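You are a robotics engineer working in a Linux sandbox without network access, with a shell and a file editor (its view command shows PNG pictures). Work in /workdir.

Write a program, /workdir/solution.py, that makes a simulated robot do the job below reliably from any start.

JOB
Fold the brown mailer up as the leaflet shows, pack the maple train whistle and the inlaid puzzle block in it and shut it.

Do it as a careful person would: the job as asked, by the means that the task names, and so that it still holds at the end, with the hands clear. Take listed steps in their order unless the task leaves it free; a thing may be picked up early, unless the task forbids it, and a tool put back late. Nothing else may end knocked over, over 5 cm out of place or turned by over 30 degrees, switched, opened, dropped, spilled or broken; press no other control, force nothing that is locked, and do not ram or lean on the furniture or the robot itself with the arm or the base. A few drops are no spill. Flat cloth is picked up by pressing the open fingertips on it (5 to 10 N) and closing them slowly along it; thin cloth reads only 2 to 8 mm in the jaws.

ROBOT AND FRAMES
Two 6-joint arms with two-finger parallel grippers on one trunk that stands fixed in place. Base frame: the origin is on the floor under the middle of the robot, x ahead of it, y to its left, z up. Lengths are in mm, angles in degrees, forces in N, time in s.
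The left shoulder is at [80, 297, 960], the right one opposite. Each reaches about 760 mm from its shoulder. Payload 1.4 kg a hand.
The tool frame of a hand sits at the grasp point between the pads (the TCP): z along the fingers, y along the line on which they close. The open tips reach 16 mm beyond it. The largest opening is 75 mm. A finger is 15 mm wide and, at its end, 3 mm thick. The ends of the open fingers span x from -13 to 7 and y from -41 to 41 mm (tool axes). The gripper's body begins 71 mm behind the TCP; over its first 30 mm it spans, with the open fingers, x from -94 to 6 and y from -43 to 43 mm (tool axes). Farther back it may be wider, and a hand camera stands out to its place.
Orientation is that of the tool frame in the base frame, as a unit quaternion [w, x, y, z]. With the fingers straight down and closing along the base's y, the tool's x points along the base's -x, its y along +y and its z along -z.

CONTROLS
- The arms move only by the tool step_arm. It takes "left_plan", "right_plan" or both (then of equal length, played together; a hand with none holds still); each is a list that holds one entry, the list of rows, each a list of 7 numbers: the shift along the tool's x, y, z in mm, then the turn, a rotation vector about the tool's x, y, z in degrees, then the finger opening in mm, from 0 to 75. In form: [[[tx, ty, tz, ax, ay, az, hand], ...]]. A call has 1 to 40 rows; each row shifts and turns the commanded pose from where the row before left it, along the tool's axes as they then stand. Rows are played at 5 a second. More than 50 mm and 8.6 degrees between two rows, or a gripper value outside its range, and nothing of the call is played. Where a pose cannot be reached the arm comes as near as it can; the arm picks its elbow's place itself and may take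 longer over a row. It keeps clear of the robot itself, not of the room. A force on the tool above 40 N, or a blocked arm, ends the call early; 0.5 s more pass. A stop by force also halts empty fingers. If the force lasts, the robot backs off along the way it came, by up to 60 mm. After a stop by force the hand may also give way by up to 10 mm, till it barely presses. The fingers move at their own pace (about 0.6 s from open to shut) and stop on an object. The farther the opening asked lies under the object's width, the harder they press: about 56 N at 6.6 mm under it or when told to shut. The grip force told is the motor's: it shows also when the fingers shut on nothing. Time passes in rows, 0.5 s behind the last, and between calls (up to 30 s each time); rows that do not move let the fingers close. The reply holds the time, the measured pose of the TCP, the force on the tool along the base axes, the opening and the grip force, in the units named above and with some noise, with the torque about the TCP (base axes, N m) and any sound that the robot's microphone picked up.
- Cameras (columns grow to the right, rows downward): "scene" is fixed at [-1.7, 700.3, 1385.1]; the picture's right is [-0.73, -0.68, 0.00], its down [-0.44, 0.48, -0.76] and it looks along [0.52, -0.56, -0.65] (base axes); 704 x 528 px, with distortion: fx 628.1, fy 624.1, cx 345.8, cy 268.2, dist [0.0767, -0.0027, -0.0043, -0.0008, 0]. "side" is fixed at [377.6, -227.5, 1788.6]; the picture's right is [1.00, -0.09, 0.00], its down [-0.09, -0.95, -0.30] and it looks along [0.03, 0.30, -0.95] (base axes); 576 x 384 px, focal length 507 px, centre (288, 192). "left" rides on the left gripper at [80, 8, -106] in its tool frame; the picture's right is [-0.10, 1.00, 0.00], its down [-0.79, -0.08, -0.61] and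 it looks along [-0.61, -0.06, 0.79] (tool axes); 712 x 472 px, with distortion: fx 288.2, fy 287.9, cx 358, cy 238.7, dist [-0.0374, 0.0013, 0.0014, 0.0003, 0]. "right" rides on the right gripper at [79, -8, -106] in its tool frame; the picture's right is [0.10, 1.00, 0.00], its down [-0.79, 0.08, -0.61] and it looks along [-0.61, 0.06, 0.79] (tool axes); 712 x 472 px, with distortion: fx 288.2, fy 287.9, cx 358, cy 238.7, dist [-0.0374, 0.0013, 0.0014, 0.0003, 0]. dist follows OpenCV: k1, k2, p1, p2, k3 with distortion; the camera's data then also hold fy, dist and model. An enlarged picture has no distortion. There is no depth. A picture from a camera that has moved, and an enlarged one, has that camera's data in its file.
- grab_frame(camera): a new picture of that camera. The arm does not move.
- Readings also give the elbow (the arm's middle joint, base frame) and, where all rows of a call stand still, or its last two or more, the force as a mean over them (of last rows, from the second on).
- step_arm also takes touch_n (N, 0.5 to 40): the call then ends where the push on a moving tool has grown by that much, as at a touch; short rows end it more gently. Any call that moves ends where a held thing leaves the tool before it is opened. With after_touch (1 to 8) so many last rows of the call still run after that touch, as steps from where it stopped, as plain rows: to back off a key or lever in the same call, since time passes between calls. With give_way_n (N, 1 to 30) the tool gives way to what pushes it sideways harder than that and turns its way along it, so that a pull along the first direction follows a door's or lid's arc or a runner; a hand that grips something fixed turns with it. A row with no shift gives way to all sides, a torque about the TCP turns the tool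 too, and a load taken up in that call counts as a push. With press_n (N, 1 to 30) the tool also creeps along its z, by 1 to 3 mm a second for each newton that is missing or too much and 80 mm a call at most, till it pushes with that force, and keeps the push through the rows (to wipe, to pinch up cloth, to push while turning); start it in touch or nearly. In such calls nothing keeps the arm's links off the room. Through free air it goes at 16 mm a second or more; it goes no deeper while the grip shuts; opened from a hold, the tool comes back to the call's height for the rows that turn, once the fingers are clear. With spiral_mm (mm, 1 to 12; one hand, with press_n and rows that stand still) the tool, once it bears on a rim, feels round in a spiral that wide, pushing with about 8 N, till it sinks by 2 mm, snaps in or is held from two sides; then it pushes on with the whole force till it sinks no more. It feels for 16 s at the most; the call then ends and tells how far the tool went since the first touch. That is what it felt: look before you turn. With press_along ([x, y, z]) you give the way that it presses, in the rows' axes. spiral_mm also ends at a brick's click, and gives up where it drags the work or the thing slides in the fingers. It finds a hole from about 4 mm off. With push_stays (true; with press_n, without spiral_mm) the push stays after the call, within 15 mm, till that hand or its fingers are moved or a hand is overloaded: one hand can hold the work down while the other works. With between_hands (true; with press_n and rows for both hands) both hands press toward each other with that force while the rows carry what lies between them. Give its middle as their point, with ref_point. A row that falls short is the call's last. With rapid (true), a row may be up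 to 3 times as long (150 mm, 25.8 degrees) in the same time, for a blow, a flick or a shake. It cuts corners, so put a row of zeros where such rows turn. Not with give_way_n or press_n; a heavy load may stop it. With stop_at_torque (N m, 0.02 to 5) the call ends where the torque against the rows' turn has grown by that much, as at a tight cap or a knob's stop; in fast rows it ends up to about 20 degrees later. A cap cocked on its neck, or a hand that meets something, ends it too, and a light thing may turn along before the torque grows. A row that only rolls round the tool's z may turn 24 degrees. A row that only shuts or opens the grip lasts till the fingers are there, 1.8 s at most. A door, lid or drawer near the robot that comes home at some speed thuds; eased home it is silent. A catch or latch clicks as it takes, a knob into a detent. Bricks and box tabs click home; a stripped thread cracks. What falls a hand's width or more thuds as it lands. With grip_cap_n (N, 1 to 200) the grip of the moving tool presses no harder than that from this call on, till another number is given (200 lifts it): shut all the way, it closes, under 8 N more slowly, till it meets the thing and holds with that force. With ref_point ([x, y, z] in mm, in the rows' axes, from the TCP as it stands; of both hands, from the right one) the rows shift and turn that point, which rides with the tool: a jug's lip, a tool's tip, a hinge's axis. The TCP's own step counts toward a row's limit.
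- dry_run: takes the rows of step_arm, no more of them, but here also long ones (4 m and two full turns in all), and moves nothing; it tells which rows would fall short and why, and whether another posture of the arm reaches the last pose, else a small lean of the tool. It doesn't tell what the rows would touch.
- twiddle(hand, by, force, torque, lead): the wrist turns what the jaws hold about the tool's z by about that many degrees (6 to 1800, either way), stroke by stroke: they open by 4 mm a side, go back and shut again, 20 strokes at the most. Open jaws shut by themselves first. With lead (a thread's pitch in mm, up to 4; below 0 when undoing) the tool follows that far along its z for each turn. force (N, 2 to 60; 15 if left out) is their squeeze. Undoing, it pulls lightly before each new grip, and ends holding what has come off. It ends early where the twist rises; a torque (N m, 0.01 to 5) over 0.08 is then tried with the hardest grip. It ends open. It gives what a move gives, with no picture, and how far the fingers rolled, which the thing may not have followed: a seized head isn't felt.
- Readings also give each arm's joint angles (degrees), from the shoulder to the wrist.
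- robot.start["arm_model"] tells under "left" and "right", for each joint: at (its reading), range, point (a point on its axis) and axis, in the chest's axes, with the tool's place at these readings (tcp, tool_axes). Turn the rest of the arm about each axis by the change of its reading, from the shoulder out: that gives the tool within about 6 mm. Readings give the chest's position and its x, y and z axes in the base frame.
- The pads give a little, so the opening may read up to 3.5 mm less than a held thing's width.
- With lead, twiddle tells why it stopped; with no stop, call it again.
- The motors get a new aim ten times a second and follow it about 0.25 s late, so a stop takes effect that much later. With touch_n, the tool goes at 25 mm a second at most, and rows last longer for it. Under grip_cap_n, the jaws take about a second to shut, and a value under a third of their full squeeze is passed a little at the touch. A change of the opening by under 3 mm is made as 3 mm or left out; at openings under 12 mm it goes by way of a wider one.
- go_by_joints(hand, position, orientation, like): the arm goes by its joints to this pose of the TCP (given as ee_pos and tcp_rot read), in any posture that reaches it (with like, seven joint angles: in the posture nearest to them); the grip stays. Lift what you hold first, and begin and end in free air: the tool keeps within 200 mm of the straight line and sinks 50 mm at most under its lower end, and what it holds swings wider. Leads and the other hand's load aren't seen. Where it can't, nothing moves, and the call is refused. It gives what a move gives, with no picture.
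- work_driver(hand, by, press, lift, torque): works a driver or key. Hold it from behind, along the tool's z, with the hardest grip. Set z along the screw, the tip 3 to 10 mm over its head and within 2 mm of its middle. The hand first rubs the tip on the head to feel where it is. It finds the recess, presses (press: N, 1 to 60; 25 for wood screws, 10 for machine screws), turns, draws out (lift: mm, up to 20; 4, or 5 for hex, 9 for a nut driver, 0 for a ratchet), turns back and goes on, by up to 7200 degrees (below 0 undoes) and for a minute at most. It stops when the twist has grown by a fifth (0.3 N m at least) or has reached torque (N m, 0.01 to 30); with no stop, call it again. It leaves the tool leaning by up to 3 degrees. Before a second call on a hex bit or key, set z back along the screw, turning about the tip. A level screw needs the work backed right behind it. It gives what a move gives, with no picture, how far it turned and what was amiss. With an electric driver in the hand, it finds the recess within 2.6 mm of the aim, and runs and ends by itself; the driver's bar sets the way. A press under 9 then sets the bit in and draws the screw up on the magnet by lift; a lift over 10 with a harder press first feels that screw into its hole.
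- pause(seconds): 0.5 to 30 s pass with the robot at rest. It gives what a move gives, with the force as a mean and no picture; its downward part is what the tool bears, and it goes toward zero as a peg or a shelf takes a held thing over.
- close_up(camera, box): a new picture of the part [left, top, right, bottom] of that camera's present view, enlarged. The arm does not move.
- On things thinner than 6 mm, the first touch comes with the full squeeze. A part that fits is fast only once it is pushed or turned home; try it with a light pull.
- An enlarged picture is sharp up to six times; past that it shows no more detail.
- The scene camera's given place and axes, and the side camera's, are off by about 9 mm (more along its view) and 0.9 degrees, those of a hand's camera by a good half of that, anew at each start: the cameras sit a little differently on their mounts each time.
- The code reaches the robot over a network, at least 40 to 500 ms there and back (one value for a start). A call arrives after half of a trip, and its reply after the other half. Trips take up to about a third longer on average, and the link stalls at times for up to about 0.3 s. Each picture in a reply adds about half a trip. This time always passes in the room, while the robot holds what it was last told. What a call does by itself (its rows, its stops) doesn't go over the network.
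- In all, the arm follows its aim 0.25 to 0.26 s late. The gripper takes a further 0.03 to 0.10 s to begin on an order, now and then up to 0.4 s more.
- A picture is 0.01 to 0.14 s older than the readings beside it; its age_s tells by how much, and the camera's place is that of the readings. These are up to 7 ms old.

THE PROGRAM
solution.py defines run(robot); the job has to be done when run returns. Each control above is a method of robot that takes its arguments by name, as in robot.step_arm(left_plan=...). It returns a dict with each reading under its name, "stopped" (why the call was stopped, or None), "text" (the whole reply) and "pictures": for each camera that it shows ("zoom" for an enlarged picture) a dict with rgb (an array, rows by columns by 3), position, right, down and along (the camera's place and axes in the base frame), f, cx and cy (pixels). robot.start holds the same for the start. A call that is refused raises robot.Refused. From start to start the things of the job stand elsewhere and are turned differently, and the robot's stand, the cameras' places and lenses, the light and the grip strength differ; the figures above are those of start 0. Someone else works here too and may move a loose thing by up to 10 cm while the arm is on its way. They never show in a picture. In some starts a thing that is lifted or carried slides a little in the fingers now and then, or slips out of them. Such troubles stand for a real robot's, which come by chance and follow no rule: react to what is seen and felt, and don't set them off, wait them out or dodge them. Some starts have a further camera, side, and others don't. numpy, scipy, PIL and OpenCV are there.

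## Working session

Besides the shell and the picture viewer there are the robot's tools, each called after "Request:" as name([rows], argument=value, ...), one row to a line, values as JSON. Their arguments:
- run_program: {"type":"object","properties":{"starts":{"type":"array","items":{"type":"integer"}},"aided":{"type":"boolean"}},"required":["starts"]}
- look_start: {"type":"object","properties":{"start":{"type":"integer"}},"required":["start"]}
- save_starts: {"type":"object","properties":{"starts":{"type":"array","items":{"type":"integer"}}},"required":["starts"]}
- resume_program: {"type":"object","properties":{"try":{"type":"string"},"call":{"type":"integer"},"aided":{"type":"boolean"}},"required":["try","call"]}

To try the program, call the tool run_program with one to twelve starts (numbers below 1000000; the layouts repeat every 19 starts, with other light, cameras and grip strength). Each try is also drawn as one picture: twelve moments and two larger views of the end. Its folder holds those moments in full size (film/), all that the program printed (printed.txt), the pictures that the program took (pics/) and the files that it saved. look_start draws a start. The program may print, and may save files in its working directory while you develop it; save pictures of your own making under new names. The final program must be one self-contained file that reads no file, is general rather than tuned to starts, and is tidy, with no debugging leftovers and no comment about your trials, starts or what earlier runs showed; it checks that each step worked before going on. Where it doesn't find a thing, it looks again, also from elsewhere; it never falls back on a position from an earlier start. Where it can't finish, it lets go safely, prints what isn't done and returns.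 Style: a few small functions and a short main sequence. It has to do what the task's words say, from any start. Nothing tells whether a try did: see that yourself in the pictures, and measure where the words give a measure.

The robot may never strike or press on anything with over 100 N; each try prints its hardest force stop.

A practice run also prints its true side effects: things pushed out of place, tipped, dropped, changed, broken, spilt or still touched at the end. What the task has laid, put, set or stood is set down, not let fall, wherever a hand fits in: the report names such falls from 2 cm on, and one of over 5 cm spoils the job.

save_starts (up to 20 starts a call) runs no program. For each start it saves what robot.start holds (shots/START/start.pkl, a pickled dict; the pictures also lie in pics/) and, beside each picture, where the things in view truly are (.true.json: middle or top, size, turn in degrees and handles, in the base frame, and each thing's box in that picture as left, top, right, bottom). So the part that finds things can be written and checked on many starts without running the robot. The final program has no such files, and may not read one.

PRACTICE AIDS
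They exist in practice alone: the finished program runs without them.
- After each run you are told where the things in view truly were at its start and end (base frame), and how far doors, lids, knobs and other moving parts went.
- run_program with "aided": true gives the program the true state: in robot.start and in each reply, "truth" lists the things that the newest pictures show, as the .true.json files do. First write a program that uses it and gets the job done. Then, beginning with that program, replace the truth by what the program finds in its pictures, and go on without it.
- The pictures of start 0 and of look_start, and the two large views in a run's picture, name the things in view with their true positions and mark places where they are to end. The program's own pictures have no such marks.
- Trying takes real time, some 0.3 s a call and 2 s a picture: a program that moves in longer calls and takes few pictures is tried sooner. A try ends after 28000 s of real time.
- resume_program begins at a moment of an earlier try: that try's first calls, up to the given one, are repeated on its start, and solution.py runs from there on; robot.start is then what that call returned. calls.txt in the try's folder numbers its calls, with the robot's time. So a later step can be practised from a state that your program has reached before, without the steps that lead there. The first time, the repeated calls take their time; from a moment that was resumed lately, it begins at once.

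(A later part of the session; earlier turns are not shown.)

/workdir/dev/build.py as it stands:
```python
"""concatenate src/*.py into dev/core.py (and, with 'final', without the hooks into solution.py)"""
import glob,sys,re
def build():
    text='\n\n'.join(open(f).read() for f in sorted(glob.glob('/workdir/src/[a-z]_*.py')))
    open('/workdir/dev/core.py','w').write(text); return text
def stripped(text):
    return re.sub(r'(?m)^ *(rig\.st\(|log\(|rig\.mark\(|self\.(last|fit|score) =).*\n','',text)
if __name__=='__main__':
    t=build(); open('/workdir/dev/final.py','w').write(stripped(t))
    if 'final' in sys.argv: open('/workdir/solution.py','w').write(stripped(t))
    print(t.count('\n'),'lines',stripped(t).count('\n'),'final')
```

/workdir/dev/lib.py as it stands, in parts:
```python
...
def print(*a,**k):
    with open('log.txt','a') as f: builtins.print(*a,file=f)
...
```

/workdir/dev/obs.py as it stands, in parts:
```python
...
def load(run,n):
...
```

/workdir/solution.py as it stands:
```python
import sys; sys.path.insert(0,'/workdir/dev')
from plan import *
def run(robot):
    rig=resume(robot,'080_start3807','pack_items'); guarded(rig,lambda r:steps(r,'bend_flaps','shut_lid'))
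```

```bash
cd /workdir; grep -E "back up|close|>>|!!|^---" runs/081_start3807/log.txt | cut -c1-190 | tail -50
```

```text
--- drag [349.6  65.    0. ]
--- steadied left bend left wing 120
--- steadied left bend left wing 120
--- steadied right bend right wing 120
--- steadied right bend right wing 120
--- steadied right bend right wing 120
--- steadied right bend tuck 82
--- steadied left close_lid
--- steadied left close_lid
--- steadied left close_lid
MARK close 638 t=2322 tuck=45 LW=104 RW=172 | [363.  65.   2.] z741 t0 10:48
plan steadied close_lid left 24 cost 4.1
back up 10.974195403144327
[665] close l[ 14.5   4.2 143.4] F[2 0 6] w37/3 r[ 67.4 -11.6  57.6] F[ 2  1 -1] w0/44 lid=19 tuck=116 LW=103 RW=103 | [366.  69.   0.] z741 t0
[666] close l[  6.9   4.7 137.6] F[1 0 7] w38/5 r[ 64.  -11.6  56.4] F[1 0 0] w0/45 lid=25 tuck=116 LW=103 RW=103 | [366.  69.   0.] z741 t0
[667] close l[ -1.4   5.2 129.2] F[-1  0  8] w38/5 r[ 62.9 -10.9  55.9] F[4 1 0] w0/45 lid=32 tuck=116 LW=103 RW=103 | [366.  69.   0.] z741 t0
[668] close l[-10.8   5.5 116.4] F[-2  0  7] w38/6 r[ 62.4 -10.6  57. ] F[5 2 0] w0/45 lid=43 tuck=116 LW=103 RW=103 | [366.  69.   0.] z741 t0
[669] close l[-17.5   5.2 104.6] F[-4  0  7] w38/7 r[ 62.1 -10.6  57. ] F[ 4  0 -1] w0/44 lid=52 tuck=116 LW=103 RW=103 | [366.  69.   0.] z741 t0
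[670] close l[-21.3   3.9  90.9] F[-5  1  6] w38/6 r[ 63.1 -10.4  56.7] F[6 1 0] w0/44 lid=62 tuck=116 LW=103 RW=103 | [368.  69.   0.] z741 t0
[671] close l[-21.8   1.7  76.3] F[-6  1  6] w38/7 r[ 65.7 -11.1  57.2] F[7 0 0] w0/45 lid=72 tuck=116 LW=103 RW=103 | [371.  67.   1.] z741 t0
[672] close l[-33.1  -3.9  82.1] F[-1  1  2] w51/1 r[ 66.9 -12.2  59.3] F[0 0 0] w0/44 lid=70 tuck=103 LW=103 RW=103 | [365.  65.   0.] z741 t0
[673] close l[-35.6  -2.9  74.9] F[-2  1  3] w51/0 r[ 66.8 -12.   59.4] F[ 0  0 -1] w0/45 lid=79 tuck=99 LW=103 RW=103 | [365.  65.   0.] z741 t0
[674] close l[-37.6  -3.4  66.4] F[1 0 4] w51/0 r[ 66.8 -12.   59.4] F[0 0 0] w0/45 lid=86 tuck=94 LW=103 RW=103 | [365.  65.   0.] z741 t0
[675] close l[-37.7  -3.4  59.7] F[0 0 6] w51/0 r[ 66.6 -12.4  62.1] F[-6 -2  0] w0/44 lid=91 tuck=88 LW=103 RW=103 | [365.  65.   0.] z741 t0
[676] close l[-37.5  -1.9  58.9] F[-2  2 13] w51/0 r[ 66.7 -12.4  62.2] F[-4 -1  0] w0/44 lid=91 tuck=88 LW=103 RW=103 | [365.  65.   0.] z741 t0
[677] close l[-42.6  -2.3 120.5] F[ 0  0 -2] w51/0 r[ 67.3 -11.7  62.9] F[-3 -1  0] w0/45 lid=91 tuck=88 LW=103 RW=103 | [363.  67.   0.] z741 t0
```

View /workdir/runs/081_start3807/film.png

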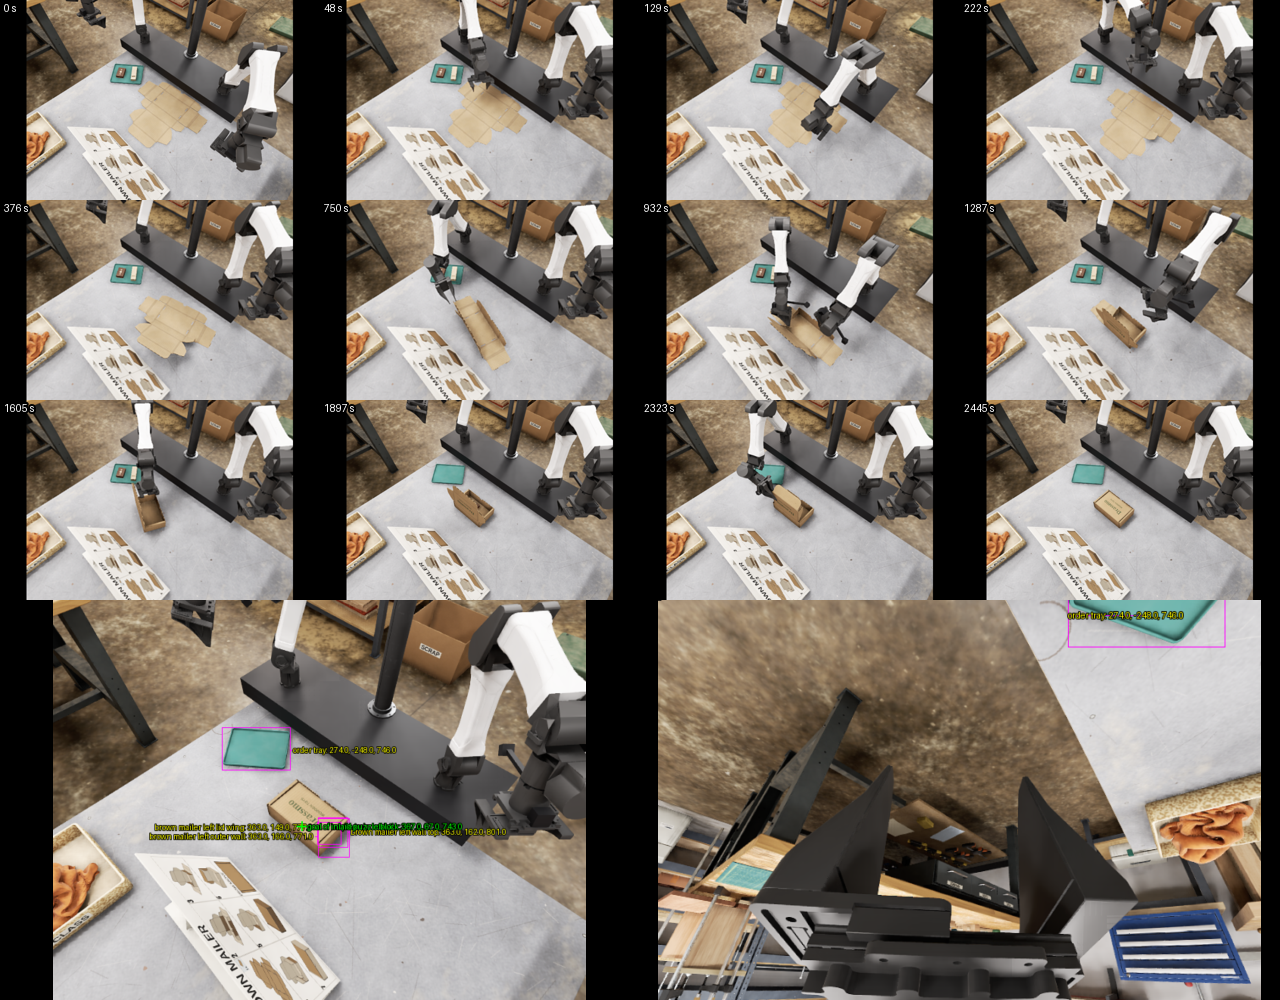

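```bash
cd /workdir/dev; cat > t80.py <<'EOF'
import pickle,glob,sys
sys.path.insert(0,'/workdir/dev')
import harness
import numpy as np
for d in sorted(glob.glob('/workdir/runs/'+sys.argv[1]+'*')):
    last=None; out=[]
    for f in sorted(glob.glob(d+'/obs/*.pkl')):
        o=pickle.load(open(f,'rb')); t=o['truth'].get('order tray')
        if t:
            c=np.array(t['centre'][:2]+[t['yaw']])
            if last is not None and abs(c-last).max()>1.5: out.append((o['n'],(c-last).tolist()))
            last=c
    print(d[-13:],out)
EOF
python3 t80.py 080; grep -n -E "pack|item|around|grip|laid" ../runs/080_start3814/log.txt | cut -c1-200;  grep -n -E "pack|item|around|grip|laid" ../runs/080_start3807/log.txt | cut -c1-200
```

```text
080_start3801 [(485, [0.0, 2.0, 0.0])]
080_start3802 [(470, [9.0, 1.0, 0.0])]
080_start3803 []
080_start3804 []
080_start3806 []
080_start3807 [(496, [-4.0, 6.0, 0.0])]
080_start3809 []
080_start3811 [(466, [-1.0, 3.0, 0.0])]
080_start3812 [(493, [9.0, -4.0, -1.0]), (523, [-5.0, 5.0, 1.0])]
080_start3813 [(474, [1.0, -2.0, 0.0])]
080_start3814 [(445, [4.0, 5.0, 0.0]), (473, [5.0, 6.0, 0.0])]
080_start3815 [(456, [7.0, 5.0, 0.0]), (487, [2.0, 2.0, 0.0])]
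130:[302] regrip l[ 1.9 93.3 25. ] F[1 0 0] w8/53 LO=90 LT=75 LI=105 Lf=90 Lb=90 Rf=94 Rb=92 | [400. 194.   0.] z742 t0
153:[350] regrip r[ -5.8 -95.9  25.2] F[2 1 0] w8/53 LO=90 LT=80 LI=99 Lf=90 Lb=90 RO=90 RT=68 RI=112 Rf=90 Rb=90 | [360. 187.  21.] z742 t0
198:--- pack whistle
201:item [ 1.2 -1.   0.   0.   0.  -0.7] 0.9864603
202:[440] around r[ 240.7 -311.4    4.7] F[-1  0  4] w54/0  | [373.  74. -28.] z741 t0
203:[441] grip r[ 241.1 -312.5    5. ] F[-2  0  3] w31/53  | [373.  74. -28.] z741 t0
204:plan insist pack right 1 cost 21.2
206:[448] laid r[30.6 -8.9 11.8] F[-1 -2  3] w31/53  | [373.  74. -28.] z741 t0
209:--- pack puzzle block
212:item [ 3.5 -2.6  0.   0.   0.   0.3] 0.97662616
213:[468] around r[ 265.5 -218.3    4. ] F[0 0 4] w70/0  | [373.  74. -28.] z741 t0
214:[469] grip r[ 264.3 -219.8    3.6] F[0 0 4] w47/52  | [373.  74. -28.] z741 t0
215:plan insist pack right 1 cost 21.8
217:[477] laid r[-16.8 -22.9  14.1] F[0 1 0] w47/53  | [373.  74. -28.] z741 t0
220:MARK pack_items 489 t=1621  | [373.  74. -28.] z741 t0 10:15
139:[323] regrip l[-3.2 95.2 24.6] F[ 1 -1  0] w9/23 LO=90 LT=68 LI=112 Lf=90 Lb=90 Rf=97 Rb=91 | [413. 190.  -1.] z742 t1
164:[375] regrip r[ -4.  -95.2  23.9] F[3 2 0] w8/58 LO=90 LT=79 LI=100 Lf=90 Lb=90 RO=90 RT=76 RI=105 Rf=90 Rb=90 | [376. 178.  20.] z742 t0
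207:--- pack whistle
210:item [1.7 1.  0.  0.  0.  0.1] 0.99251455
211:[462] around r[  12.6 -322.5    9. ] F[0 0 3] w54/0  | [396.  67. -30.] z741 t0
212:[463] grip r[  12.7 -323.2    8.5] F[0 0 3] w31/58  | [396.  67. -30.] z741 t0
213:plan insist pack right 1 cost 13.1
215:[470] laid r[33.2 -7.1 16.1] F[ 0 -2  2] w31/58  | [396.  67. -30.] z741 t0
218:--- pack puzzle block
221:item [0.1 2.4 0.  0.  0.  0. ] 0.9863231
222:[492] around r[  89.9 -352.8    4.1] F[0 0 4] w70/0  | [396.  66. -30.] z741 t0
223:[493] grip r[  91.1 -353.5    4. ] F[-1  0  4] w47/58  | [396.  66. -30.] z741 t0
224:plan insist pack right 1 cost 29.2
226:[501] laid r[-17.2 -24.1  12. ] F[0 0 0] w47/58  | [396.  66. -30.] z741 t0
229:MARK pack_items 513 t=1837  | [394.  67. -30.] z741 t0 10:16
```

```bash
cd /workdir/dev; python3 build.py final; python3 lint.py; cd ..; grep -n "score" solution.py; grep -n -E "print|open\(|pickle|TODO|start [0-9]" solution.py; sed -n 1,40p solution.py; python3 -c "import solution; print(solution.run)"; cp solution.py dev/submitted_082.py
```

```text
2027 lines 1988 final
unused local seek score
unused local seek score
undefined set()
579:        scores = np.zeros((len(turns), len(shifts)))
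582:            for score, place in zip(scores, on_table(self["place"] + np.outer(turns, Z))):
585:                score += evidence(picture, replace(outline, pixels=moved)).sum(-1) * step
586:        scores -= np.hypot(np.linalg.norm(shifts, axis=1), 3 * turns[:, None]) * 0.2
587:        best_turn, best_shift = np.unravel_index(scores.argmax(), scores.shape)
602:        """Try the angles of a crease, where an unexpected one has to be clearly better; gives the best one's score."""
604:        scores = self.merit(pictures, {hinge: angles}, without) - prior.surprise(hinge, angles)
605:        self[hinge] = angles[scores.argmax()]
606:        return scores.max()
610:        def score(angle):
614:        score(max(np.arange(*CREASE_RANGE[hinge.split()[-1]], 4), key=score))
684:            scores = (contrast * picture.shows(inner)).mean(1)
685:            place, reach, swing = places[scores.argmax()], 2 * step, 240 * step / self.size[0]
686:        if scores.max() > self.enough:
688:        return scores.max() > self.enough
1985:        print("The mailer is folded, packed and shut.")
1987:        print(f"Stopped, because {failure}. Not done: {', '.join(to_do)}.")
"""Fold a roll-end mailer (FEFCO 0427), pack a whistle and a puzzle block in it and shut it.

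Lengths are in mm, angles in degrees, forces in N; a pose is a 4 x 4 matrix. The mailer's own frame
lies on the table under the middle of its floor, x toward the lid and y to the left.
"""
import re
from collections.abc import Callable
from contextlib import contextmanager, suppress
from copy import deepcopy
from dataclasses import dataclass, replace
from functools import cache, cached_property

import cv2
import numpy as np
from scipy.ndimage import gaussian_filter1d, map_coordinates
from scipy.spatial.distance import cdist
from scipy.spatial.transform import Rotation

X, Y, Z = np.eye(3)
TABLE = 740.0


class Unfinished(Exception):
    """A step that could not be made to work."""


class Astray(Unfinished):
    """Things are not as a motion was planned for; it is broken off, to be planned anew."""

    def __str__(self):
        return "things are not where they were seen"


# ---------------------------------------------------------------- geometry

def vec(*values):
    return np.array(values, float)


def unit(v):
<function run at 0x7f01ef2e4e00>
```

Request:
run_program(starts=[5708,5710,5716,5717,5718,5700,5705,5707,5701,5703,5711,5715], aided=false)

```text
start 5708: the program ran to its end; ended at 2421 s after 694 calls; force stops 0; side effects: none; picture: runs/082_start5708/film.png
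truly, at the start (base frame, mm): brown mailer middle [329.0, 240.0, 741.0], turned -68.0 degrees; maple train whistle middle [450.0, -77.0, 752.0], turned -133.0 degrees; brown mailer inside top [333.0, 241.0, 743.0], turned -68.0 degrees; inlaid puzzle block middle [511.0, -139.0, 752.0], turned -140.0 degrees; brown mailer front wall middle [248.0, 207.0, 741.0], turned to 0.0 degrees (shut 90.0, open 0.0); brown mailer back wall middle [412.0, 273.0, 741.0], turned to -0.0 degrees (shut 90.0, open 0.0); brown mailer left outer wall middle [282.0, 358.0, 741.0], turned to -0.0 degrees (shut 90.0, open 0.0); brown mailer left front ear middle [203.0, 319.0, 741.0], turned to -0.0 degrees (shut 90.0, open 0.0); brown mailer right outer wall middle [377.0, 121.0, 741.0], turned to -0.0 degrees (shut 90.0, open 0.0); brown mailer left wall top middle [269.0, 389.0, 741.0], turned to 0.0 degrees (shut 90.0, open 0.0); brown mailer left back ear middle [365.0, 384.0, 741.0], turned to 0.0 degrees (shut 90.0, open 0.0); brown mailer right front ear middle [294.0, 95.0, 741.0], turned to -0.0 degrees (shut 90.0, open 0.0); brown mailer right back ear middle [456.0, 160.0, 741.0], turned to 0.0 degrees (shut 90.0, open 0.0); brown mailer right wall top middle [390.0, 90.0, 741.0], turned to 0.0 degrees (shut 90.0, open 0.0); brown mailer left inner wall middle [257.0, 419.0, 741.0], turned to 0.0 degrees (shut 90.0, open 0.0); brown mailer lid middle [492.0, 305.0, 741.0], turned to -0.0 degrees (shut 90.0, open 0.0)
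truly, at the end (base frame, mm): brown mailer middle [388.0, 143.0, 741.0], turned -89.0 degrees; maple train whistle middle [425.0, 137.0, 751.0], turned -89.0 degrees; brown mailer inside top [392.0, 143.0, 743.0], turned -89.0 degrees; inlaid puzzle block middle [371.0, 120.0, 751.0], turned -88.0 degrees; brown mailer left wall top middle [387.0, 238.0, 801.0], turned to 89.6 degrees (shut 90.0, open 0.0); brown mailer left front ear middle [354.0, 238.0, 770.0], turned to 89.5 degrees (shut 90.0, open 0.0); brown mailer left outer wall middle [387.0, 241.0, 771.0], turned to 89.5 degrees (shut 90.0, open 0.0); brown mailer left inner wall middle [387.0, 234.0, 772.0], turned to 89.7 degrees (shut 90.0, open 0.0); brown mailer left lid wing middle [387.0, 225.0, 777.0], turned to 103.3 degrees (shut 90.0, open 0.0); brown mailer left back ear middle [419.0, 238.0, 769.0], turned to 89.5 degrees (shut 90.0, open 0.0); brown mailer front wall middle [329.0, 142.0, 771.0], turned to 89.1 degrees (shut 90.0, open 0.0); brown mailer tuck flap middle [332.0, 142.0, 770.0], turned to 88.6 degrees (shut 90.0, open 0.0); brown mailer lid middle [389.0, 143.0, 798.0], turned to 91.0 degrees (shut 90.0, open 0.0); brown mailer back wall middle [447.0, 144.0, 771.0], turned to 91.3 degrees (shut 90.0, open 0.0)
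truly, parts that move: brown mailer front wall turns from 90 (shut) to 0 (open) degrees: 0 at the start, -0.6 to 137.1 on the way, 89.1 at the end; brown mailer back wall turns from 90 (shut) to 0 (open) degrees: -0 at the start, -0 to 146.9 on the way, 91.3 at the end; brown mailer left outer wall turns from 90 (shut) to 0 (open) degrees: -0 at the start, -0 to 90.5 on the way, 89.5 at the end; brown mailer left front ear turns from 90 (shut) to 0 (open) degrees: -0 at the start, -34.4 to 155.4 on the way, 89.5 at the end; brown mailer right outer wall turns from 90 (shut) to 0 (open) degrees: -0 at the start, -0.3 to 90.5 on the way, 89.5 at the end; brown mailer left wall top turns from 90 (shut) to 0 (open) degrees: 0 at the start, 0 to 91.6 on the way, 89.6 at the end; brown mailer left back ear turns from 90 (shut) to 0 (open) degrees: 0 at the start, -26.3 to 157.4 on the way, 89.5 at the end; brown mailer right front ear turns from 90 (shut) to 0 (open) degrees: -0 at the start, -3.5 to 163.4 on the way, 89.5 at the end
The mailer is folded, packed and shut.

start 5710: the program ran to its end; ended at 175 s after 48 calls; force stops 0; side effects: none; picture: runs/082_start5710/film.png
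truly, at the start (base frame, mm): brown mailer middle [467.0, 205.0, 741.0], turned -58.0 degrees; maple train whistle middle [543.0, -120.0, 752.0], turned 130.0 degrees; brown mailer inside top [470.0, 207.0, 743.0], turned -58.0 degrees; inlaid puzzle block middle [473.0, -172.0, 752.0], turned 123.0 degrees; brown mailer front wall middle [392.0, 158.0, 741.0], turned to 0.0 degrees (shut 90.0, open 0.0); brown mailer left front ear middle [328.0, 261.0, 741.0], turned to -0.0 degrees (shut 90.0, open 0.0); brown mailer left outer wall middle [398.0, 313.0, 741.0], turned to -0.0 degrees (shut 90.0, open 0.0); brown mailer left wall top middle [381.0, 341.0, 741.0], turned to 0.0 degrees (shut 90.0, open 0.0); brown mailer right front ear middle [457.0, 56.0, 741.0], turned to -0.0 degrees (shut 90.0, open 0.0); brown mailer left inner wall middle [364.0, 368.0, 741.0], turned to 0.0 degrees (shut 90.0, open 0.0); brown mailer right outer wall middle [535.0, 97.0, 741.0], turned to -0.0 degrees (shut 90.0, open 0.0); brown mailer back wall middle [542.0, 252.0, 741.0], turned to -0.0 degrees (shut 90.0, open 0.0); brown mailer left back ear middle [476.0, 354.0, 741.0], turned to 0.0 degrees (shut 90.0, open 0.0); brown mailer right wall top middle [552.0, 69.0, 741.0], turned to 0.0 degrees (shut 90.0, open 0.0); brown mailer right back ear middle [605.0, 149.0, 741.0], turned to 0.0 degrees (shut 90.0, open 0.0); brown mailer right inner wall middle [570.0, 41.0, 741.0], turned to 0.0 degrees (shut 90.0, open 0.0)
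truly, at the end (base frame, mm): brown mailer middle [467.0, 205.0, 741.0], turned -58.0 degrees; maple train whistle middle [543.0, -120.0, 752.0], turned 130.0 degrees; brown mailer inside top [470.0, 207.0, 743.0], turned -58.0 degrees; inlaid puzzle block middle [473.0, -172.0, 752.0], turned 123.0 degrees; brown mailer left inner wall middle [364.0, 368.0, 741.0], turned to 0.0 degrees (shut 90.0, open 0.0); brown mailer left wall top middle [381.0, 341.0, 741.0], turned to 0.0 degrees (shut 90.0, open 0.0); brown mailer left front ear middle [328.0, 261.0, 741.0], turned to -0.0 degrees (shut 90.0, open 0.0); brown mailer left outer wall middle [398.0, 313.0, 741.0], turned to -0.0 degrees (shut 90.0, open 0.0); brown mailer left back ear middle [476.0, 354.0, 741.0], turned to 0.0 degrees (shut 90.0, open 0.0); brown mailer front wall middle [392.0, 158.0, 741.0], turned to 0.0 degrees (shut 90.0, open 0.0); brown mailer left lid wing middle [558.0, 391.0, 741.0], turned to 0.0 degrees (shut 90.0, open 0.0)
truly, parts that move: brown mailer front wall turns from 90 (shut) to 0 (open) degrees: 0 at the start, 0 to 0 on the way, 0 at the end; brown mailer left front ear turns from 90 (shut) to 0 (open) degrees: -0 at the start, -0 to -0 on the way, -0 at the end; brown mailer left outer wall turns from 90 (shut) to 0 (open) degrees: -0 at the start, -0 to -0 on the way, -0 at the end; brown mailer left wall top turns from 90 (shut) to 0 (open) degrees: 0 at the start, 0 to 0 on the way, 0 at the end; brown mailer right front ear turns from 90 (shut) to 0 (open) degrees: -0 at the start, -0 to -0 on the way, -0 at the end; brown mailer left inner wall turns from 90 (shut) to 0 (open) degrees: 0 at the start, 0 to 0 on the way, 0 at the end; brown mailer right outer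 wall turns from 90 (shut) to 0 (open) degrees: -0 at the start, -0 to -0 on the way, -0 at the end; brown mailer back wall turns from 90 (shut) to 0 (open) degrees: -0 at the start, -0 to -0 on the way, -0 at the end
Stopped, because the pictures of the blank do not agree. Not done: find the blank, raise the back and front walls, fold the ears in, roll the side walls over, pack the whistle and the block, bend the lid's wings and tuck, shut the lid.

start 5716: the program ran to its end; ended at 2176 s after 670 calls; force stops 0; side effects: none; picture: runs/082_start5716/film.png
truly, at the start (base frame, mm): brown mailer middle [325.0, 108.0, 741.0], turned -86.0 degrees; maple train whistle middle [295.0, -268.0, 752.0], turned -96.0 degrees; brown mailer inside top [329.0, 108.0, 743.0], turned -86.0 degrees; inlaid puzzle block middle [381.0, -283.0, 752.0], turned -103.0 degrees; brown mailer front wall middle [237.0, 102.0, 741.0], turned to 0.0 degrees (shut 90.0, open 0.0); brown mailer back wall middle [413.0, 114.0, 741.0], turned to -0.0 degrees (shut 90.0, open 0.0); brown mailer right outer wall middle [334.0, -20.0, 741.0], turned to -0.0 degrees (shut 90.0, open 0.0); brown mailer right front ear middle [246.0, -19.0, 741.0], turned to -0.0 degrees (shut 90.0, open 0.0); brown mailer right back ear middle [420.0, -7.0, 741.0], turned to 0.0 degrees (shut 90.0, open 0.0); brown mailer right wall top middle [336.0, -52.0, 741.0], turned to 0.0 degrees (shut 90.0, open 0.0); brown mailer left outer wall middle [316.0, 236.0, 741.0], turned to -0.0 degrees (shut 90.0, open 0.0); brown mailer right inner wall middle [338.0, -85.0, 741.0], turned to 0.0 degrees (shut 90.0, open 0.0); brown mailer left front ear middle [230.0, 223.0, 741.0],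 turned to -0.0 degrees (shut 90.0, open 0.0); brown mailer left back ear middle [404.0, 235.0, 741.0], turned to 0.0 degrees (shut 90.0, open 0.0); brown mailer lid middle [500.0, 120.0, 741.0], turned to -0.0 degrees (shut 90.0, open 0.0); order tray middle [340.0, -276.0, 746.0], turned -99.0 degrees
truly, at the end (base frame, mm): brown mailer middle [373.0, 80.0, 741.0], turned -86.0 degrees; maple train whistle middle [410.0, 76.0, 751.0], turned -84.0 degrees; order tray middle [337.0, -276.0, 746.0], turned -99.0 degrees; brown mailer left wall top middle [367.0, 175.0, 801.0], turned to 89.7 degrees (shut 90.0, open 0.0); brown mailer left front ear middle [334.0, 173.0, 770.0], turned to 89.5 degrees (shut 90.0, open 0.0); brown mailer left outer wall middle [367.0, 179.0, 771.0], turned to 89.5 degrees (shut 90.0, open 0.0); brown mailer left inner wall middle [367.0, 171.0, 772.0], turned to 89.6 degrees (shut 90.0, open 0.0); brown mailer left lid wing middle [368.0, 162.0, 777.0], turned to 103.3 degrees (shut 90.0, open 0.0); brown mailer left back ear middle [399.0, 177.0, 769.0], turned to 89.5 degrees (shut 90.0, open 0.0)
truly, parts that move: brown mailer front wall turns from 90 (shut) to 0 (open) degrees: 0 at the start, -0.6 to 138.2 on the way, 89.1 at the end; brown mailer back wall turns from 90 (shut) to 0 (open) degrees: -0 at the start, -0.3 to 146.5 on the way, 91.3 at the end; brown mailer right outer wall turns from 90 (shut) to 0 (open) degrees: -0 at the start, -0.2 to 90.5 on the way, 89.5 at the end; brown mailer right front ear turns from 90 (shut) to 0 (open) degrees: -0 at the start, -5.1 to 161.8 on the way, 89.5 at the end; brown mailer right back ear turns from 90 (shut) to 0 (open) degrees: 0 at the start, -24.8 to 156 on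 the way, 89.5 at the end; brown mailer right wall top turns from 90 (shut) to 0 (open) degrees: 0 at the start, 0 to 88.7 on the way, 87.9 at the end; brown mailer left outer wall turns from 90 (shut) to 0 (open) degrees: -0 at the start, -0 to 90.5 on the way, 89.5 at the end; brown mailer right inner wall turns from 90 (shut) to 0 (open) degrees: 0 at the start, 0 to 110.5 on the way, 91.4 at the end
The mailer is folded, packed and shut.

start 5717: the program ran to its end; ended at 2297 s after 708 calls; force stops 0; side effects: none; picture: runs/082_start5717/film.png
truly, at the start (base frame, mm): brown mailer middle [472.0, 242.0, 741.0], turned -129.0 degrees; maple train whistle middle [500.0, -187.0, 752.0], turned -30.0 degrees; brown mailer inside top [475.0, 240.0, 743.0], turned -129.0 degrees; inlaid puzzle block middle [547.0, -113.0, 752.0], turned -37.0 degrees; brown mailer right front ear middle [328.0, 203.0, 741.0], turned to -0.0 degrees (shut 90.0, open 0.0); brown mailer front wall middle [404.0, 298.0, 741.0], turned to 0.0 degrees (shut 90.0, open 0.0); brown mailer right outer wall middle [392.0, 143.0, 741.0], turned to -0.0 degrees (shut 90.0, open 0.0); brown mailer right wall top middle [371.0, 117.0, 741.0], turned to 0.0 degrees (shut 90.0, open 0.0); brown mailer right inner wall middle [351.0, 92.0, 741.0], turned to 0.0 degrees (shut 90.0, open 0.0); brown mailer right back ear middle [464.0, 93.0, 741.0], turned to 0.0 degrees (shut 90.0, open 0.0); brown mailer left front ear middle [481.0, 391.0, 741.0], turned to -0.0 degrees (shut 90.0, open 0.0); brown mailer back wall middle [541.0, 186.0, 741.0], turned to -0.0 degrees (shut 90.0, open 0.0); brown mailer left outer wall middle [553.0, 342.0, 741.0], turned to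 -0.0 degrees (shut 90.0, open 0.0); brown mailer left wall top middle [573.0, 367.0, 741.0], turned to 0.0 degrees (shut 90.0, open 0.0); brown mailer right lid wing middle [541.0, 46.0, 741.0], turned to 0.0 degrees (shut 90.0, open 0.0); brown mailer left back ear middle [616.0, 281.0, 741.0], turned to 0.0 degrees (shut 90.0, open 0.0)
truly, at the end (base frame, mm): brown mailer middle [394.0, 69.0, 741.0], turned -90.0 degrees; maple train whistle middle [430.0, 65.0, 751.0], turned 91.0 degrees; brown mailer inside top [398.0, 69.0, 743.0], turned -90.0 degrees; inlaid puzzle block middle [374.0, 42.0, 751.0], turned 90.0 degrees; brown mailer left wall top middle [394.0, 165.0, 801.0], turned to 89.3 degrees (shut 90.0, open 0.0); brown mailer left front ear middle [361.0, 165.0, 770.0], turned to 89.5 degrees (shut 90.0, open 0.0); brown mailer left outer wall middle [394.0, 168.0, 771.0], turned to 89.5 degrees (shut 90.0, open 0.0); brown mailer left inner wall middle [394.0, 161.0, 772.0], turned to 90.0 degrees (shut 90.0, open 0.0); brown mailer left lid wing middle [394.0, 151.0, 777.0], turned to 103.2 degrees (shut 90.0, open 0.0); brown mailer left back ear middle [427.0, 164.0, 769.0], turned to 89.5 degrees (shut 90.0, open 0.0)
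truly, parts that move: brown mailer right front ear turns from 90 (shut) to 0 (open) degrees: -0 at the start, -3.6 to 157.6 on the way, 89.5 at the end; brown mailer front wall turns from 90 (shut) to 0 (open) degrees: 0 at the start, -3.1 to 137.2 on the way, 89.1 at the end; brown mailer right outer wall turns from 90 (shut) to 0 (open) degrees: -0 at the start, -0.7 to 90.5 on the way, 89.6 at the end; brown mailer right wall top turns from 90 (shut) to 0 (open) degrees: 0 at the start, 0 to 82.7 on the way, 81.5 at the end; brown mailer right inner wall turns from 90 (shut) to 0 (open) degrees: 0 at the start, 0 to 111.4 on the way, 97.8 at the end; brown mailer right back ear turns from 90 (shut) to 0 (open) degrees: 0 at the start, -24.1 to 155.7 on the way, 89.5 at the end; brown mailer left front ear turns from 90 (shut) to 0 (open) degrees: -0 at the start, -29.7 to 158.4 on the way, 89.5 at the end; brown mailer back wall turns from 90 (shut) to 0 (open) degrees: -0 at the start, -0.4 to 146.2 on the way, 91.3 at the end
The mailer is folded, packed and shut.

start 5718: the program ran to its end; ended at 2207 s after 687 calls; force stops 2, the hardest at 40 N; side effects: none; picture: runs/082_start5718/film.png
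truly, at the start (base frame, mm): brown mailer middle [276.0, 164.0, 741.0], turned -64.0 degrees; maple train whistle middle [346.0, -246.0, 752.0], turned -117.0 degrees; brown mailer inside top [279.0, 166.0, 743.0], turned -64.0 degrees; inlaid puzzle block middle [421.0, -289.0, 752.0], turned -124.0 degrees; brown mailer right outer wall middle [332.0, 50.0, 741.0], turned to -0.0 degrees (shut 90.0, open 0.0); brown mailer right back ear middle [407.0, 94.0, 741.0], turned to 0.0 degrees (shut 90.0, open 0.0); brown mailer right wall top middle [347.0, 20.0, 741.0], turned to 0.0 degrees (shut 90.0, open 0.0); brown mailer back wall middle [355.0, 204.0, 741.0], turned to -0.0 degrees (shut 90.0, open 0.0); brown mailer right front ear middle [251.0, 17.0, 741.0], turned to -0.0 degrees (shut 90.0, open 0.0); brown mailer front wall middle [196.0, 125.0, 741.0], turned to 0.0 degrees (shut 90.0, open 0.0); brown mailer right inner wall middle [361.0, -9.0, 741.0], turned to 0.0 degrees (shut 90.0, open 0.0); brown mailer right lid wing middle [482.0, 145.0, 741.0], turned to 0.0 degrees (shut 90.0, open 0.0); brown mailer lid middle [433.0, 242.0, 741.0], turned to -0.0 degrees (shut 90.0, open 0.0); brown mailer left outer wall middle [219.0, 279.0, 741.0], turned to -0.0 degrees (shut 90.0, open 0.0); brown mailer left back ear middle [300.0, 312.0, 741.0], turned to 0.0 degrees (shut 90.0, open 0.0); brown mailer left front ear middle [144.0, 234.0, 741.0], turned to -0.0 degrees (shut 90.0, open 0.0)
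truly, at the end (base frame, mm): brown mailer middle [350.0, 76.0, 741.0], turned -94.0 degrees; maple train whistle middle [382.0, 72.0, 751.0], turned -94.0 degrees; brown mailer inside top [354.0, 76.0, 743.0], turned -94.0 degrees; inlaid puzzle block middle [328.0, 49.0, 751.0], turned -93.0 degrees; order tray middle [385.0, -268.0, 746.0], turned -120.0 degrees; brown mailer left wall top middle [357.0, 171.0, 801.0], turned to 89.3 degrees (shut 90.0, open 0.0); brown mailer left front ear middle [324.0, 174.0, 770.0], turned to 89.5 degrees (shut 90.0, open 0.0); brown mailer left outer wall middle [357.0, 175.0, 771.0], turned to 89.5 degrees (shut 90.0, open 0.0); brown mailer left inner wall middle [357.0, 168.0, 772.0], turned to 90.0 degrees (shut 90.0, open 0.0); brown mailer left lid wing middle [356.0, 158.0, 777.0], turned to 103.3 degrees (shut 90.0, open 0.0); brown mailer left back ear middle [389.0, 169.0, 769.0], turned to 89.5 degrees (shut 90.0, open 0.0)
truly, parts that move: brown mailer right outer wall turns from 90 (shut) to 0 (open) degrees: -0 at the start, -0.1 to 90.5 on the way, 89.5 at the end; brown mailer right back ear turns from 90 (shut) to 0 (open) degrees: 0 at the start, -26.9 to 152.2 on the way, 89.5 at the end; brown mailer right wall top turns from 90 (shut) to 0 (open) degrees: 0 at the start, 0 to 89.8 on the way, 88 at the end; brown mailer back wall turns from 90 (shut) to 0 (open) degrees: -0 at the start, -0.3 to 147.2 on the way, 91.3 at the end; brown mailer right front ear turns from 90 (shut) to 0 (open) degrees: -0 at the start, -2.8 to 163.9 on the way, 89.5 at the end; brown mailer front wall turns from 90 (shut) to 0 (open) degrees: 0 at the start, -1.8 to 136.6 on the way, 89.1 at the end; brown mailer right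 inner wall turns from 90 (shut) to 0 (open) degrees: 0 at the start, 0 to 110.2 on the way, 91.3 at the end; brown mailer right lid wing turns from 90 (shut) to 0 (open) degrees: 0 at the start, -3.8 to 172 on the way, 103.2 at the end
The mailer is folded, packed and shut.

start 5700: the program ran to its end; ended at 2274 s after 683 calls; force stops 0; side effects: none; picture: runs/082_start5700/film.png
truly, at the start (base frame, mm): brown mailer middle [315.0, 253.0, 741.0], turned -114.0 degrees; maple train whistle middle [444.0, -148.0, 752.0], turned -48.0 degrees; brown mailer inside top [318.0, 251.0, 743.0], turned -114.0 degrees; inlaid puzzle block middle [511.0, -93.0, 752.0], turned -55.0 degrees; brown mailer back wall middle [395.0, 216.0, 741.0], turned to -0.0 degrees (shut 90.0, open 0.0); brown mailer front wall middle [234.0, 290.0, 741.0], turned to 0.0 degrees (shut 90.0, open 0.0); brown mailer left outer wall middle [368.0, 370.0, 741.0], turned to -0.0 degrees (shut 90.0, open 0.0); brown mailer left back ear middle [444.0, 327.0, 741.0], turned to 0.0 degrees (shut 90.0, open 0.0); brown mailer left front ear middle [285.0, 399.0, 741.0], turned to -0.0 degrees (shut 90.0, open 0.0); brown mailer left wall top middle [381.0, 400.0, 741.0], turned to 0.0 degrees (shut 90.0, open 0.0); brown mailer right outer wall middle [262.0, 136.0, 741.0], turned to -0.0 degrees (shut 90.0, open 0.0); brown mailer left inner wall middle [395.0, 429.0, 741.0], turned to 0.0 degrees (shut 90.0, open 0.0); brown mailer right back ear middle [344.0, 107.0, 741.0], turned to 0.0 degrees (shut 90.0, open 0.0); brown mailer right front ear middle [185.0, 179.0, 741.0], turned to -0.0 degrees (shut 90.0, open 0.0); brown mailer lid middle [474.0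, 180.0, 741.0], turned to -0.0 degrees (shut 90.0, open 0.0); brown mailer left lid wing middle [520.0, 279.0, 741.0], turned to 0.0 degrees (shut 90.0, open 0.0)
truly, at the end (base frame, mm): brown mailer middle [369.0, 96.0, 741.0], turned -89.0 degrees; maple train whistle middle [405.0, 93.0, 751.0], turned -89.0 degrees; brown mailer inside top [373.0, 96.0, 743.0], turned -89.0 degrees; inlaid puzzle block middle [352.0, 73.0, 751.0], turned -89.0 degrees; brown mailer left wall top middle [367.0, 192.0, 801.0], turned to 88.6 degrees (shut 90.0, open 0.0); brown mailer left front ear middle [333.0, 191.0, 770.0], turned to 89.5 degrees (shut 90.0, open 0.0); brown mailer left outer wall middle [367.0, 195.0, 771.0], turned to 89.5 degrees (shut 90.0, open 0.0); brown mailer left inner wall middle [367.0, 188.0, 772.0], turned to 90.7 degrees (shut 90.0, open 0.0); brown mailer left lid wing middle [367.0, 178.0, 777.0], turned to 103.2 degrees (shut 90.0, open 0.0); brown mailer left back ear middle [399.0, 192.0, 769.0], turned to 89.5 degrees (shut 90.0, open 0.0); brown mailer front wall middle [309.0, 95.0, 771.0], turned to 89.1 degrees (shut 90.0, open 0.0); brown mailer tuck flap middle [312.0, 95.0, 770.0], turned to 88.6 degrees (shut 90.0, open 0.0); brown mailer lid middle [369.0, 96.0, 798.0], turned to 91.0 degrees (shut 90.0, open 0.0)
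truly, parts that move: brown mailer back wall turns from 90 (shut) to 0 (open) degrees: -0 at the start, -0.2 to 142.6 on the way, 91.3 at the end; brown mailer front wall turns from 90 (shut) to 0 (open) degrees: 0 at the start, -0.8 to 137.8 on the way, 89.1 at the end; brown mailer left outer wall turns from 90 (shut) to 0 (open) degrees: -0 at the start, -0 to 90.5 on the way, 89.5 at the end; brown mailer left back ear turns from 90 (shut) to 0 (open) degrees: 0 at the start, -11.5 to 152.1 on the way, 89.5 at the end; brown mailer left front ear turns from 90 (shut) to 0 (open) degrees: -0 at the start, -34.8 to 156.2 on the way, 89.5 at the end; brown mailer left wall top turns from 90 (shut) to 0 (open) degrees: 0 at the start, -0.3 to 90.5 on the way, 88.6 at the end; brown mailer right outer wall turns from 90 (shut) to 0 (open) degrees: -0 at the start, -0 to 90.5 on the way, 89.5 at the end; brown mailer left inner wall turns from 90 (shut) to 0 (open) degrees: 0 at the start, -0.4 to 109.4 on the way, 90.7 at the end
The mailer is folded, packed and shut.

start 5705: the program ran to its end; ended at 2344 s after 673 calls; force stops 0; side effects: none; picture: runs/082_start5705/film.png
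truly, at the start (base frame, mm): brown mailer middle [389.0, 175.0, 741.0], turned -127.0 degrees; maple train whistle middle [487.0, -255.0, 752.0], turned -12.0 degrees; brown mailer inside top [392.0, 173.0, 743.0], turned -127.0 degrees; inlaid puzzle block middle [510.0, -171.0, 752.0], turned -19.0 degrees; brown mailer right outer wall middle [312.0, 73.0, 741.0], turned to -0.0 degrees (shut 90.0, open 0.0); brown mailer right front ear middle [246.0, 131.0, 741.0], turned to -0.0 degrees (shut 90.0, open 0.0); brown mailer right wall top middle [292.0, 47.0, 741.0], turned to 0.0 degrees (shut 90.0, open 0.0); brown mailer front wall middle [319.0, 228.0, 741.0], turned to 0.0 degrees (shut 90.0, open 0.0); brown mailer right inner wall middle [272.0, 21.0, 741.0], turned to 0.0 degrees (shut 90.0, open 0.0); brown mailer right back ear middle [385.0, 26.0, 741.0], turned to 0.0 degrees (shut 90.0, open 0.0); brown mailer back wall middle [460.0, 122.0, 741.0], turned to -0.0 degrees (shut 90.0, open 0.0); brown mailer left front ear middle [392.0, 324.0, 741.0], turned to -0.0 degrees (shut 90.0, open 0.0); brown mailer right lid wing middle [464.0, -18.0, 741.0], turned to 0.0 degrees (shut 90.0, open 0.0); brown mailer left outer wall middle [466.0, 277.0, 741.0], turned to -0.0 degrees (shut 90.0, open 0.0); brown mailer lid middle [529.0, 69.0, 741.0], turned to -0.0 degrees (shut 90.0, open 0.0); brown mailer left back ear middle [532.0, 219.0, 741.0], turned to 0.0 degrees (shut 90.0, open 0.0)
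truly, at the end (base frame, mm): brown mailer middle [385.0, 81.0, 741.0], turned -91.0 degrees; maple train whistle middle [418.0, 77.0, 751.0], turned 91.0 degrees; brown mailer inside top [389.0, 81.0, 743.0], turned -91.0 degrees; inlaid puzzle block middle [364.0, 57.0, 751.0], turned 89.0 degrees; brown mailer left wall top middle [386.0, 176.0, 801.0], turned to 89.3 degrees (shut 90.0, open 0.0); brown mailer left front ear middle [353.0, 176.0, 770.0], turned to 89.5 degrees (shut 90.0, open 0.0); brown mailer left outer wall middle [386.0, 179.0, 771.0], turned to 89.5 degrees (shut 90.0, open 0.0); brown mailer left inner wall middle [386.0, 172.0, 772.0], turned to 90.0 degrees (shut 90.0, open 0.0); brown mailer left lid wing middle [386.0, 163.0, 777.0], turned to 103.3 degrees (shut 90.0, open 0.0); brown mailer left back ear middle [418.0, 175.0, 769.0], turned to 89.5 degrees (shut 90.0, open 0.0); order tray middle [498.0, -217.0, 746.0], turned -15.0 degrees
truly, parts that move: brown mailer right outer wall turns from 90 (shut) to 0 (open) degrees: -0 at the start, -0.2 to 90.5 on the way, 89.5 at the end; brown mailer right front ear turns from 90 (shut) to 0 (open) degrees: -0 at the start, -4.7 to 160.5 on the way, 89.5 at the end; brown mailer right wall top turns from 90 (shut) to 0 (open) degrees: 0 at the start, 0 to 90.6 on the way, 90 at the end; brown mailer front wall turns from 90 (shut) to 0 (open) degrees: 0 at the start, -0.4 to 137.9 on the way, 89.1 at the end; brown mailer right inner wall turns from 90 (shut) to 0 (open) degrees: 0 at the start, 0 to 107.6 on the way, 89.3 at the end; brown mailer right back ear turns from 90 (shut) to 0 (open) degrees: 0 at the start, -26.1 to 152.1 on the way, 89.5 at the end; brown mailer back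 wall turns from 90 (shut) to 0 (open) degrees: -0 at the start, -0.2 to 146.9 on the way, 91.3 at the end; brown mailer left front ear turns from 90 (shut) to 0 (open) degrees: -0 at the start, -34.9 to 155.9 on the way, 89.5 at the end
The mailer is folded, packed and shut.

start 5707: the program ran to its end; ended at 2765 s after 766 calls; force stops 0; side effects: none; picture: runs/082_start5707/film.png
truly, at the start (base frame, mm): brown mailer middle [264.0, 111.0, 741.0], turned -87.0 degrees; maple train whistle middle [251.0, -220.0, 752.0], turned -139.0 degrees; brown mailer inside top [268.0, 112.0, 743.0], turned -87.0 degrees; inlaid puzzle block middle [305.0, -288.0, 752.0], turned -146.0 degrees; order tray middle [279.0, -255.0, 746.0], turned -142.0 degrees; brown mailer right inner wall middle [272.0, -81.0, 741.0], turned to 0.0 degrees (shut 90.0, open 0.0); brown mailer right wall top middle [271.0, -49.0, 741.0], turned to 0.0 degrees (shut 90.0, open 0.0); brown mailer right outer wall middle [269.0, -16.0, 741.0], turned to -0.0 degrees (shut 90.0, open 0.0); brown mailer front wall middle [175.0, 107.0, 741.0], turned to 0.0 degrees (shut 90.0, open 0.0); brown mailer back wall middle [352.0, 115.0, 741.0], turned to -0.0 degrees (shut 90.0, open 0.0); brown mailer right front ear middle [182.0, -13.0, 741.0], turned to -0.0 degrees (shut 90.0, open 0.0); brown mailer right back ear middle [356.0, -6.0, 741.0], turned to 0.0 degrees (shut 90.0, open 0.0); brown mailer right lid wing middle [445.0, 11.0, 741.0], turned to 0.0 degrees (shut 90.0, open 0.0); brown mailer left outer wall middle [258.0, 239.0, 741.0], turned to -0.0 degrees (shut 90.0, open 0.0); brown mailer lid middle [439.0, 119.0, 741.0], turned to -0.0 degrees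 (shut 90.0, open 0.0); brown mailer left front ear middle [171.0, 228.0, 741.0], turned to -0.0 degrees (shut 90.0, open 0.0)
truly, at the end (base frame, mm): brown mailer middle [411.0, 131.0, 741.0], turned -98.0 degrees; maple train whistle middle [446.0, 115.0, 751.0], turned -97.0 degrees; brown mailer inside top [415.0, 130.0, 743.0], turned -98.0 degrees; inlaid puzzle block middle [387.0, 104.0, 751.0], turned -99.0 degrees; order tray middle [277.0, -252.0, 746.0], turned -142.0 degrees; brown mailer left lid wing middle [421.0, 213.0, 819.0], turned to 102.8 degrees (shut 90.0, open 0.0); brown mailer left wall top middle [424.0, 225.0, 801.0], turned to 88.6 degrees (shut 90.0, open 0.0); brown mailer left front ear middle [392.0, 230.0, 769.0], turned to 89.5 degrees (shut 90.0, open 0.0); brown mailer tuck flap middle [354.0, 139.0, 857.0], turned to 63.3 degrees (shut 90.0, open 0.0); brown mailer left outer wall middle [424.0, 229.0, 771.0], turned to 89.5 degrees (shut 90.0, open 0.0); brown mailer left inner wall middle [423.0, 221.0, 772.0], turned to 90.7 degrees (shut 90.0, open 0.0); brown mailer left back ear middle [456.0, 221.0, 769.0], turned to 89.5 degrees (shut 90.0, open 0.0); brown mailer front wall middle [352.0, 139.0, 771.0], turned to 90.5 degrees (shut 90.0, open 0.0); brown mailer lid middle [423.0, 129.0, 835.0], turned to 52.7 degrees (shut 90.0, open 0.0)
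truly, parts that move: brown mailer right inner wall turns from 90 (shut) to 0 (open) degrees: 0 at the start, 0 to 112.9 on the way, 89.8 at the end; brown mailer right wall top turns from 90 (shut) to 0 (open) degrees: 0 at the start, 0 to 91.9 on the way, 89.5 at the end; brown mailer right outer wall turns from 90 (shut) to 0 (open) degrees: -0 at the start, -0 to 90.5 on the way, 89.5 at the end; brown mailer front wall turns from 90 (shut) to 0 (open) degrees: 0 at the start, -0.6 to 137.6 on the way, 90.5 at the end; brown mailer back wall turns from 90 (shut) to 0 (open) degrees: -0 at the start, -0.8 to 147.6 on the way, 90.6 at the end; brown mailer right front ear turns from 90 (shut) to 0 (open) degrees: -0 at the start, -4.2 to 154.1 on the way, 89.5 at the end; brown mailer right back ear turns from 90 (shut) to 0 (open) degrees: 0 at the start, -27.8 to 155.4 on the way, 89.5 at the end; brown mailer right lid wing turns from 90 (shut) to 0 (open) degrees: 0 at the start, -2 to 172 on the way, 103.5 at the end
Stopped, because the lid is not shut. Not done: shut the lid.

start 5701: the program ran to its end; ended at 2300 s after 716 calls; force stops 0; side effects: none; picture: runs/082_start5701/film.png
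truly, at the start (base frame, mm): brown mailer middle [330.0, 99.0, 741.0], turned -103.0 degrees; maple train whistle middle [310.0, -261.0, 752.0], turned 172.0 degrees; brown mailer inside top [334.0, 98.0, 743.0], turned -103.0 degrees; inlaid puzzle block middle [293.0, -346.0, 752.0], turned 165.0 degrees; brown mailer right front ear middle [219.0, 0.0, 741.0], turned to -0.0 degrees (shut 90.0, open 0.0); brown mailer right outer wall middle [303.0, -26.0, 741.0], turned to -0.0 degrees (shut 90.0, open 0.0); brown mailer front wall middle [244.0, 118.0, 741.0], turned to 0.0 degrees (shut 90.0, open 0.0); brown mailer right inner wall middle [289.0, -89.0, 741.0], turned to 0.0 degrees (shut 90.0, open 0.0); brown mailer right wall top middle [296.0, -58.0, 741.0], turned to 0.0 degrees (shut 90.0, open 0.0); brown mailer right back ear middle [389.0, -38.0, 741.0], turned to 0.0 degrees (shut 90.0, open 0.0); brown mailer back wall middle [417.0, 80.0, 741.0], turned to -0.0 degrees (shut 90.0, open 0.0); order tray middle [302.0, -305.0, 746.0], turned 169.0 degrees; brown mailer left front ear middle [272.0, 236.0, 741.0], turned to -0.0 degrees (shut 90.0, open 0.0); brown mailer left outer wall middle [358.0, 224.0, 741.0], turned to -0.0 degrees (shut 90.0, open 0.0); brown mailer right lid wing middle [479.0, -45.0, 741.0], turned to 0.0 degrees (shut 90.0, open 0.0); brown mailer left back ear middle [442.0, 199.0, 741.0], turned to 0.0 degrees (shut 90.0, open 0.0)
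truly, at the end (base frame, mm): brown mailer middle [367.0, 78.0, 741.0], turned -91.0 degrees; maple train whistle middle [401.0, 65.0, 751.0], turned -91.0 degrees; brown mailer inside top [371.0, 78.0, 743.0], turned -91.0 degrees; inlaid puzzle block middle [348.0, 47.0, 751.0], turned -89.0 degrees; order tray middle [302.0, -305.0, 746.0], turned 169.0 degrees; brown mailer left wall top middle [368.0, 173.0, 801.0], turned to 88.3 degrees (shut 90.0, open 0.0); brown mailer left front ear middle [335.0, 173.0, 770.0], turned to 89.5 degrees (shut 90.0, open 0.0); brown mailer left outer wall middle [368.0, 176.0, 771.0], turned to 89.5 degrees (shut 90.0, open 0.0); brown mailer left inner wall middle [368.0, 169.0, 772.0], turned to 91.0 degrees (shut 90.0, open 0.0); brown mailer left lid wing middle [368.0, 160.0, 777.0], turned to 103.2 degrees (shut 90.0, open 0.0); brown mailer left back ear middle [401.0, 172.0, 769.0], turned to 89.6 degrees (shut 90.0, open 0.0)
truly, parts that move: brown mailer right front ear turns from 90 (shut) to 0 (open) degrees: -0 at the start, -4 to 163 on the way, 89.5 at the end; brown mailer right outer wall turns from 90 (shut) to 0 (open) degrees: -0 at the start, -0 to 90.5 on the way, 89.5 at the end; brown mailer front wall turns from 90 (shut) to 0 (open) degrees: 0 at the start, -1.3 to 137.5 on the way, 89.1 at the end; brown mailer right inner wall turns from 90 (shut) to 0 (open) degrees: 0 at the start, 0 to 109.2 on the way, 90.5 at the end; brown mailer right wall top turns from 90 (shut) to 0 (open) degrees: 0 at the start, 0 to 90.1 on the way, 88.8 at the end; brown mailer right back ear turns from 90 (shut) to 0 (open) degrees: 0 at the start, -27.8 to 150.2 on the way, 89.5 at the end; brown mailer back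 wall turns from 90 (shut) to 0 (open) degrees: -0 at the start, -0.6 to 147.7 on the way, 91.3 at the end; brown mailer left front ear turns from 90 (shut) to 0 (open) degrees: -0 at the start, -34.8 to 150.9 on the way, 89.5 at the end
The mailer is folded, packed and shut.

start 5703: the program ran to its end; ended at 2349 s after 687 calls; force stops 0; side effects: none; picture: runs/082_start5703/film.png
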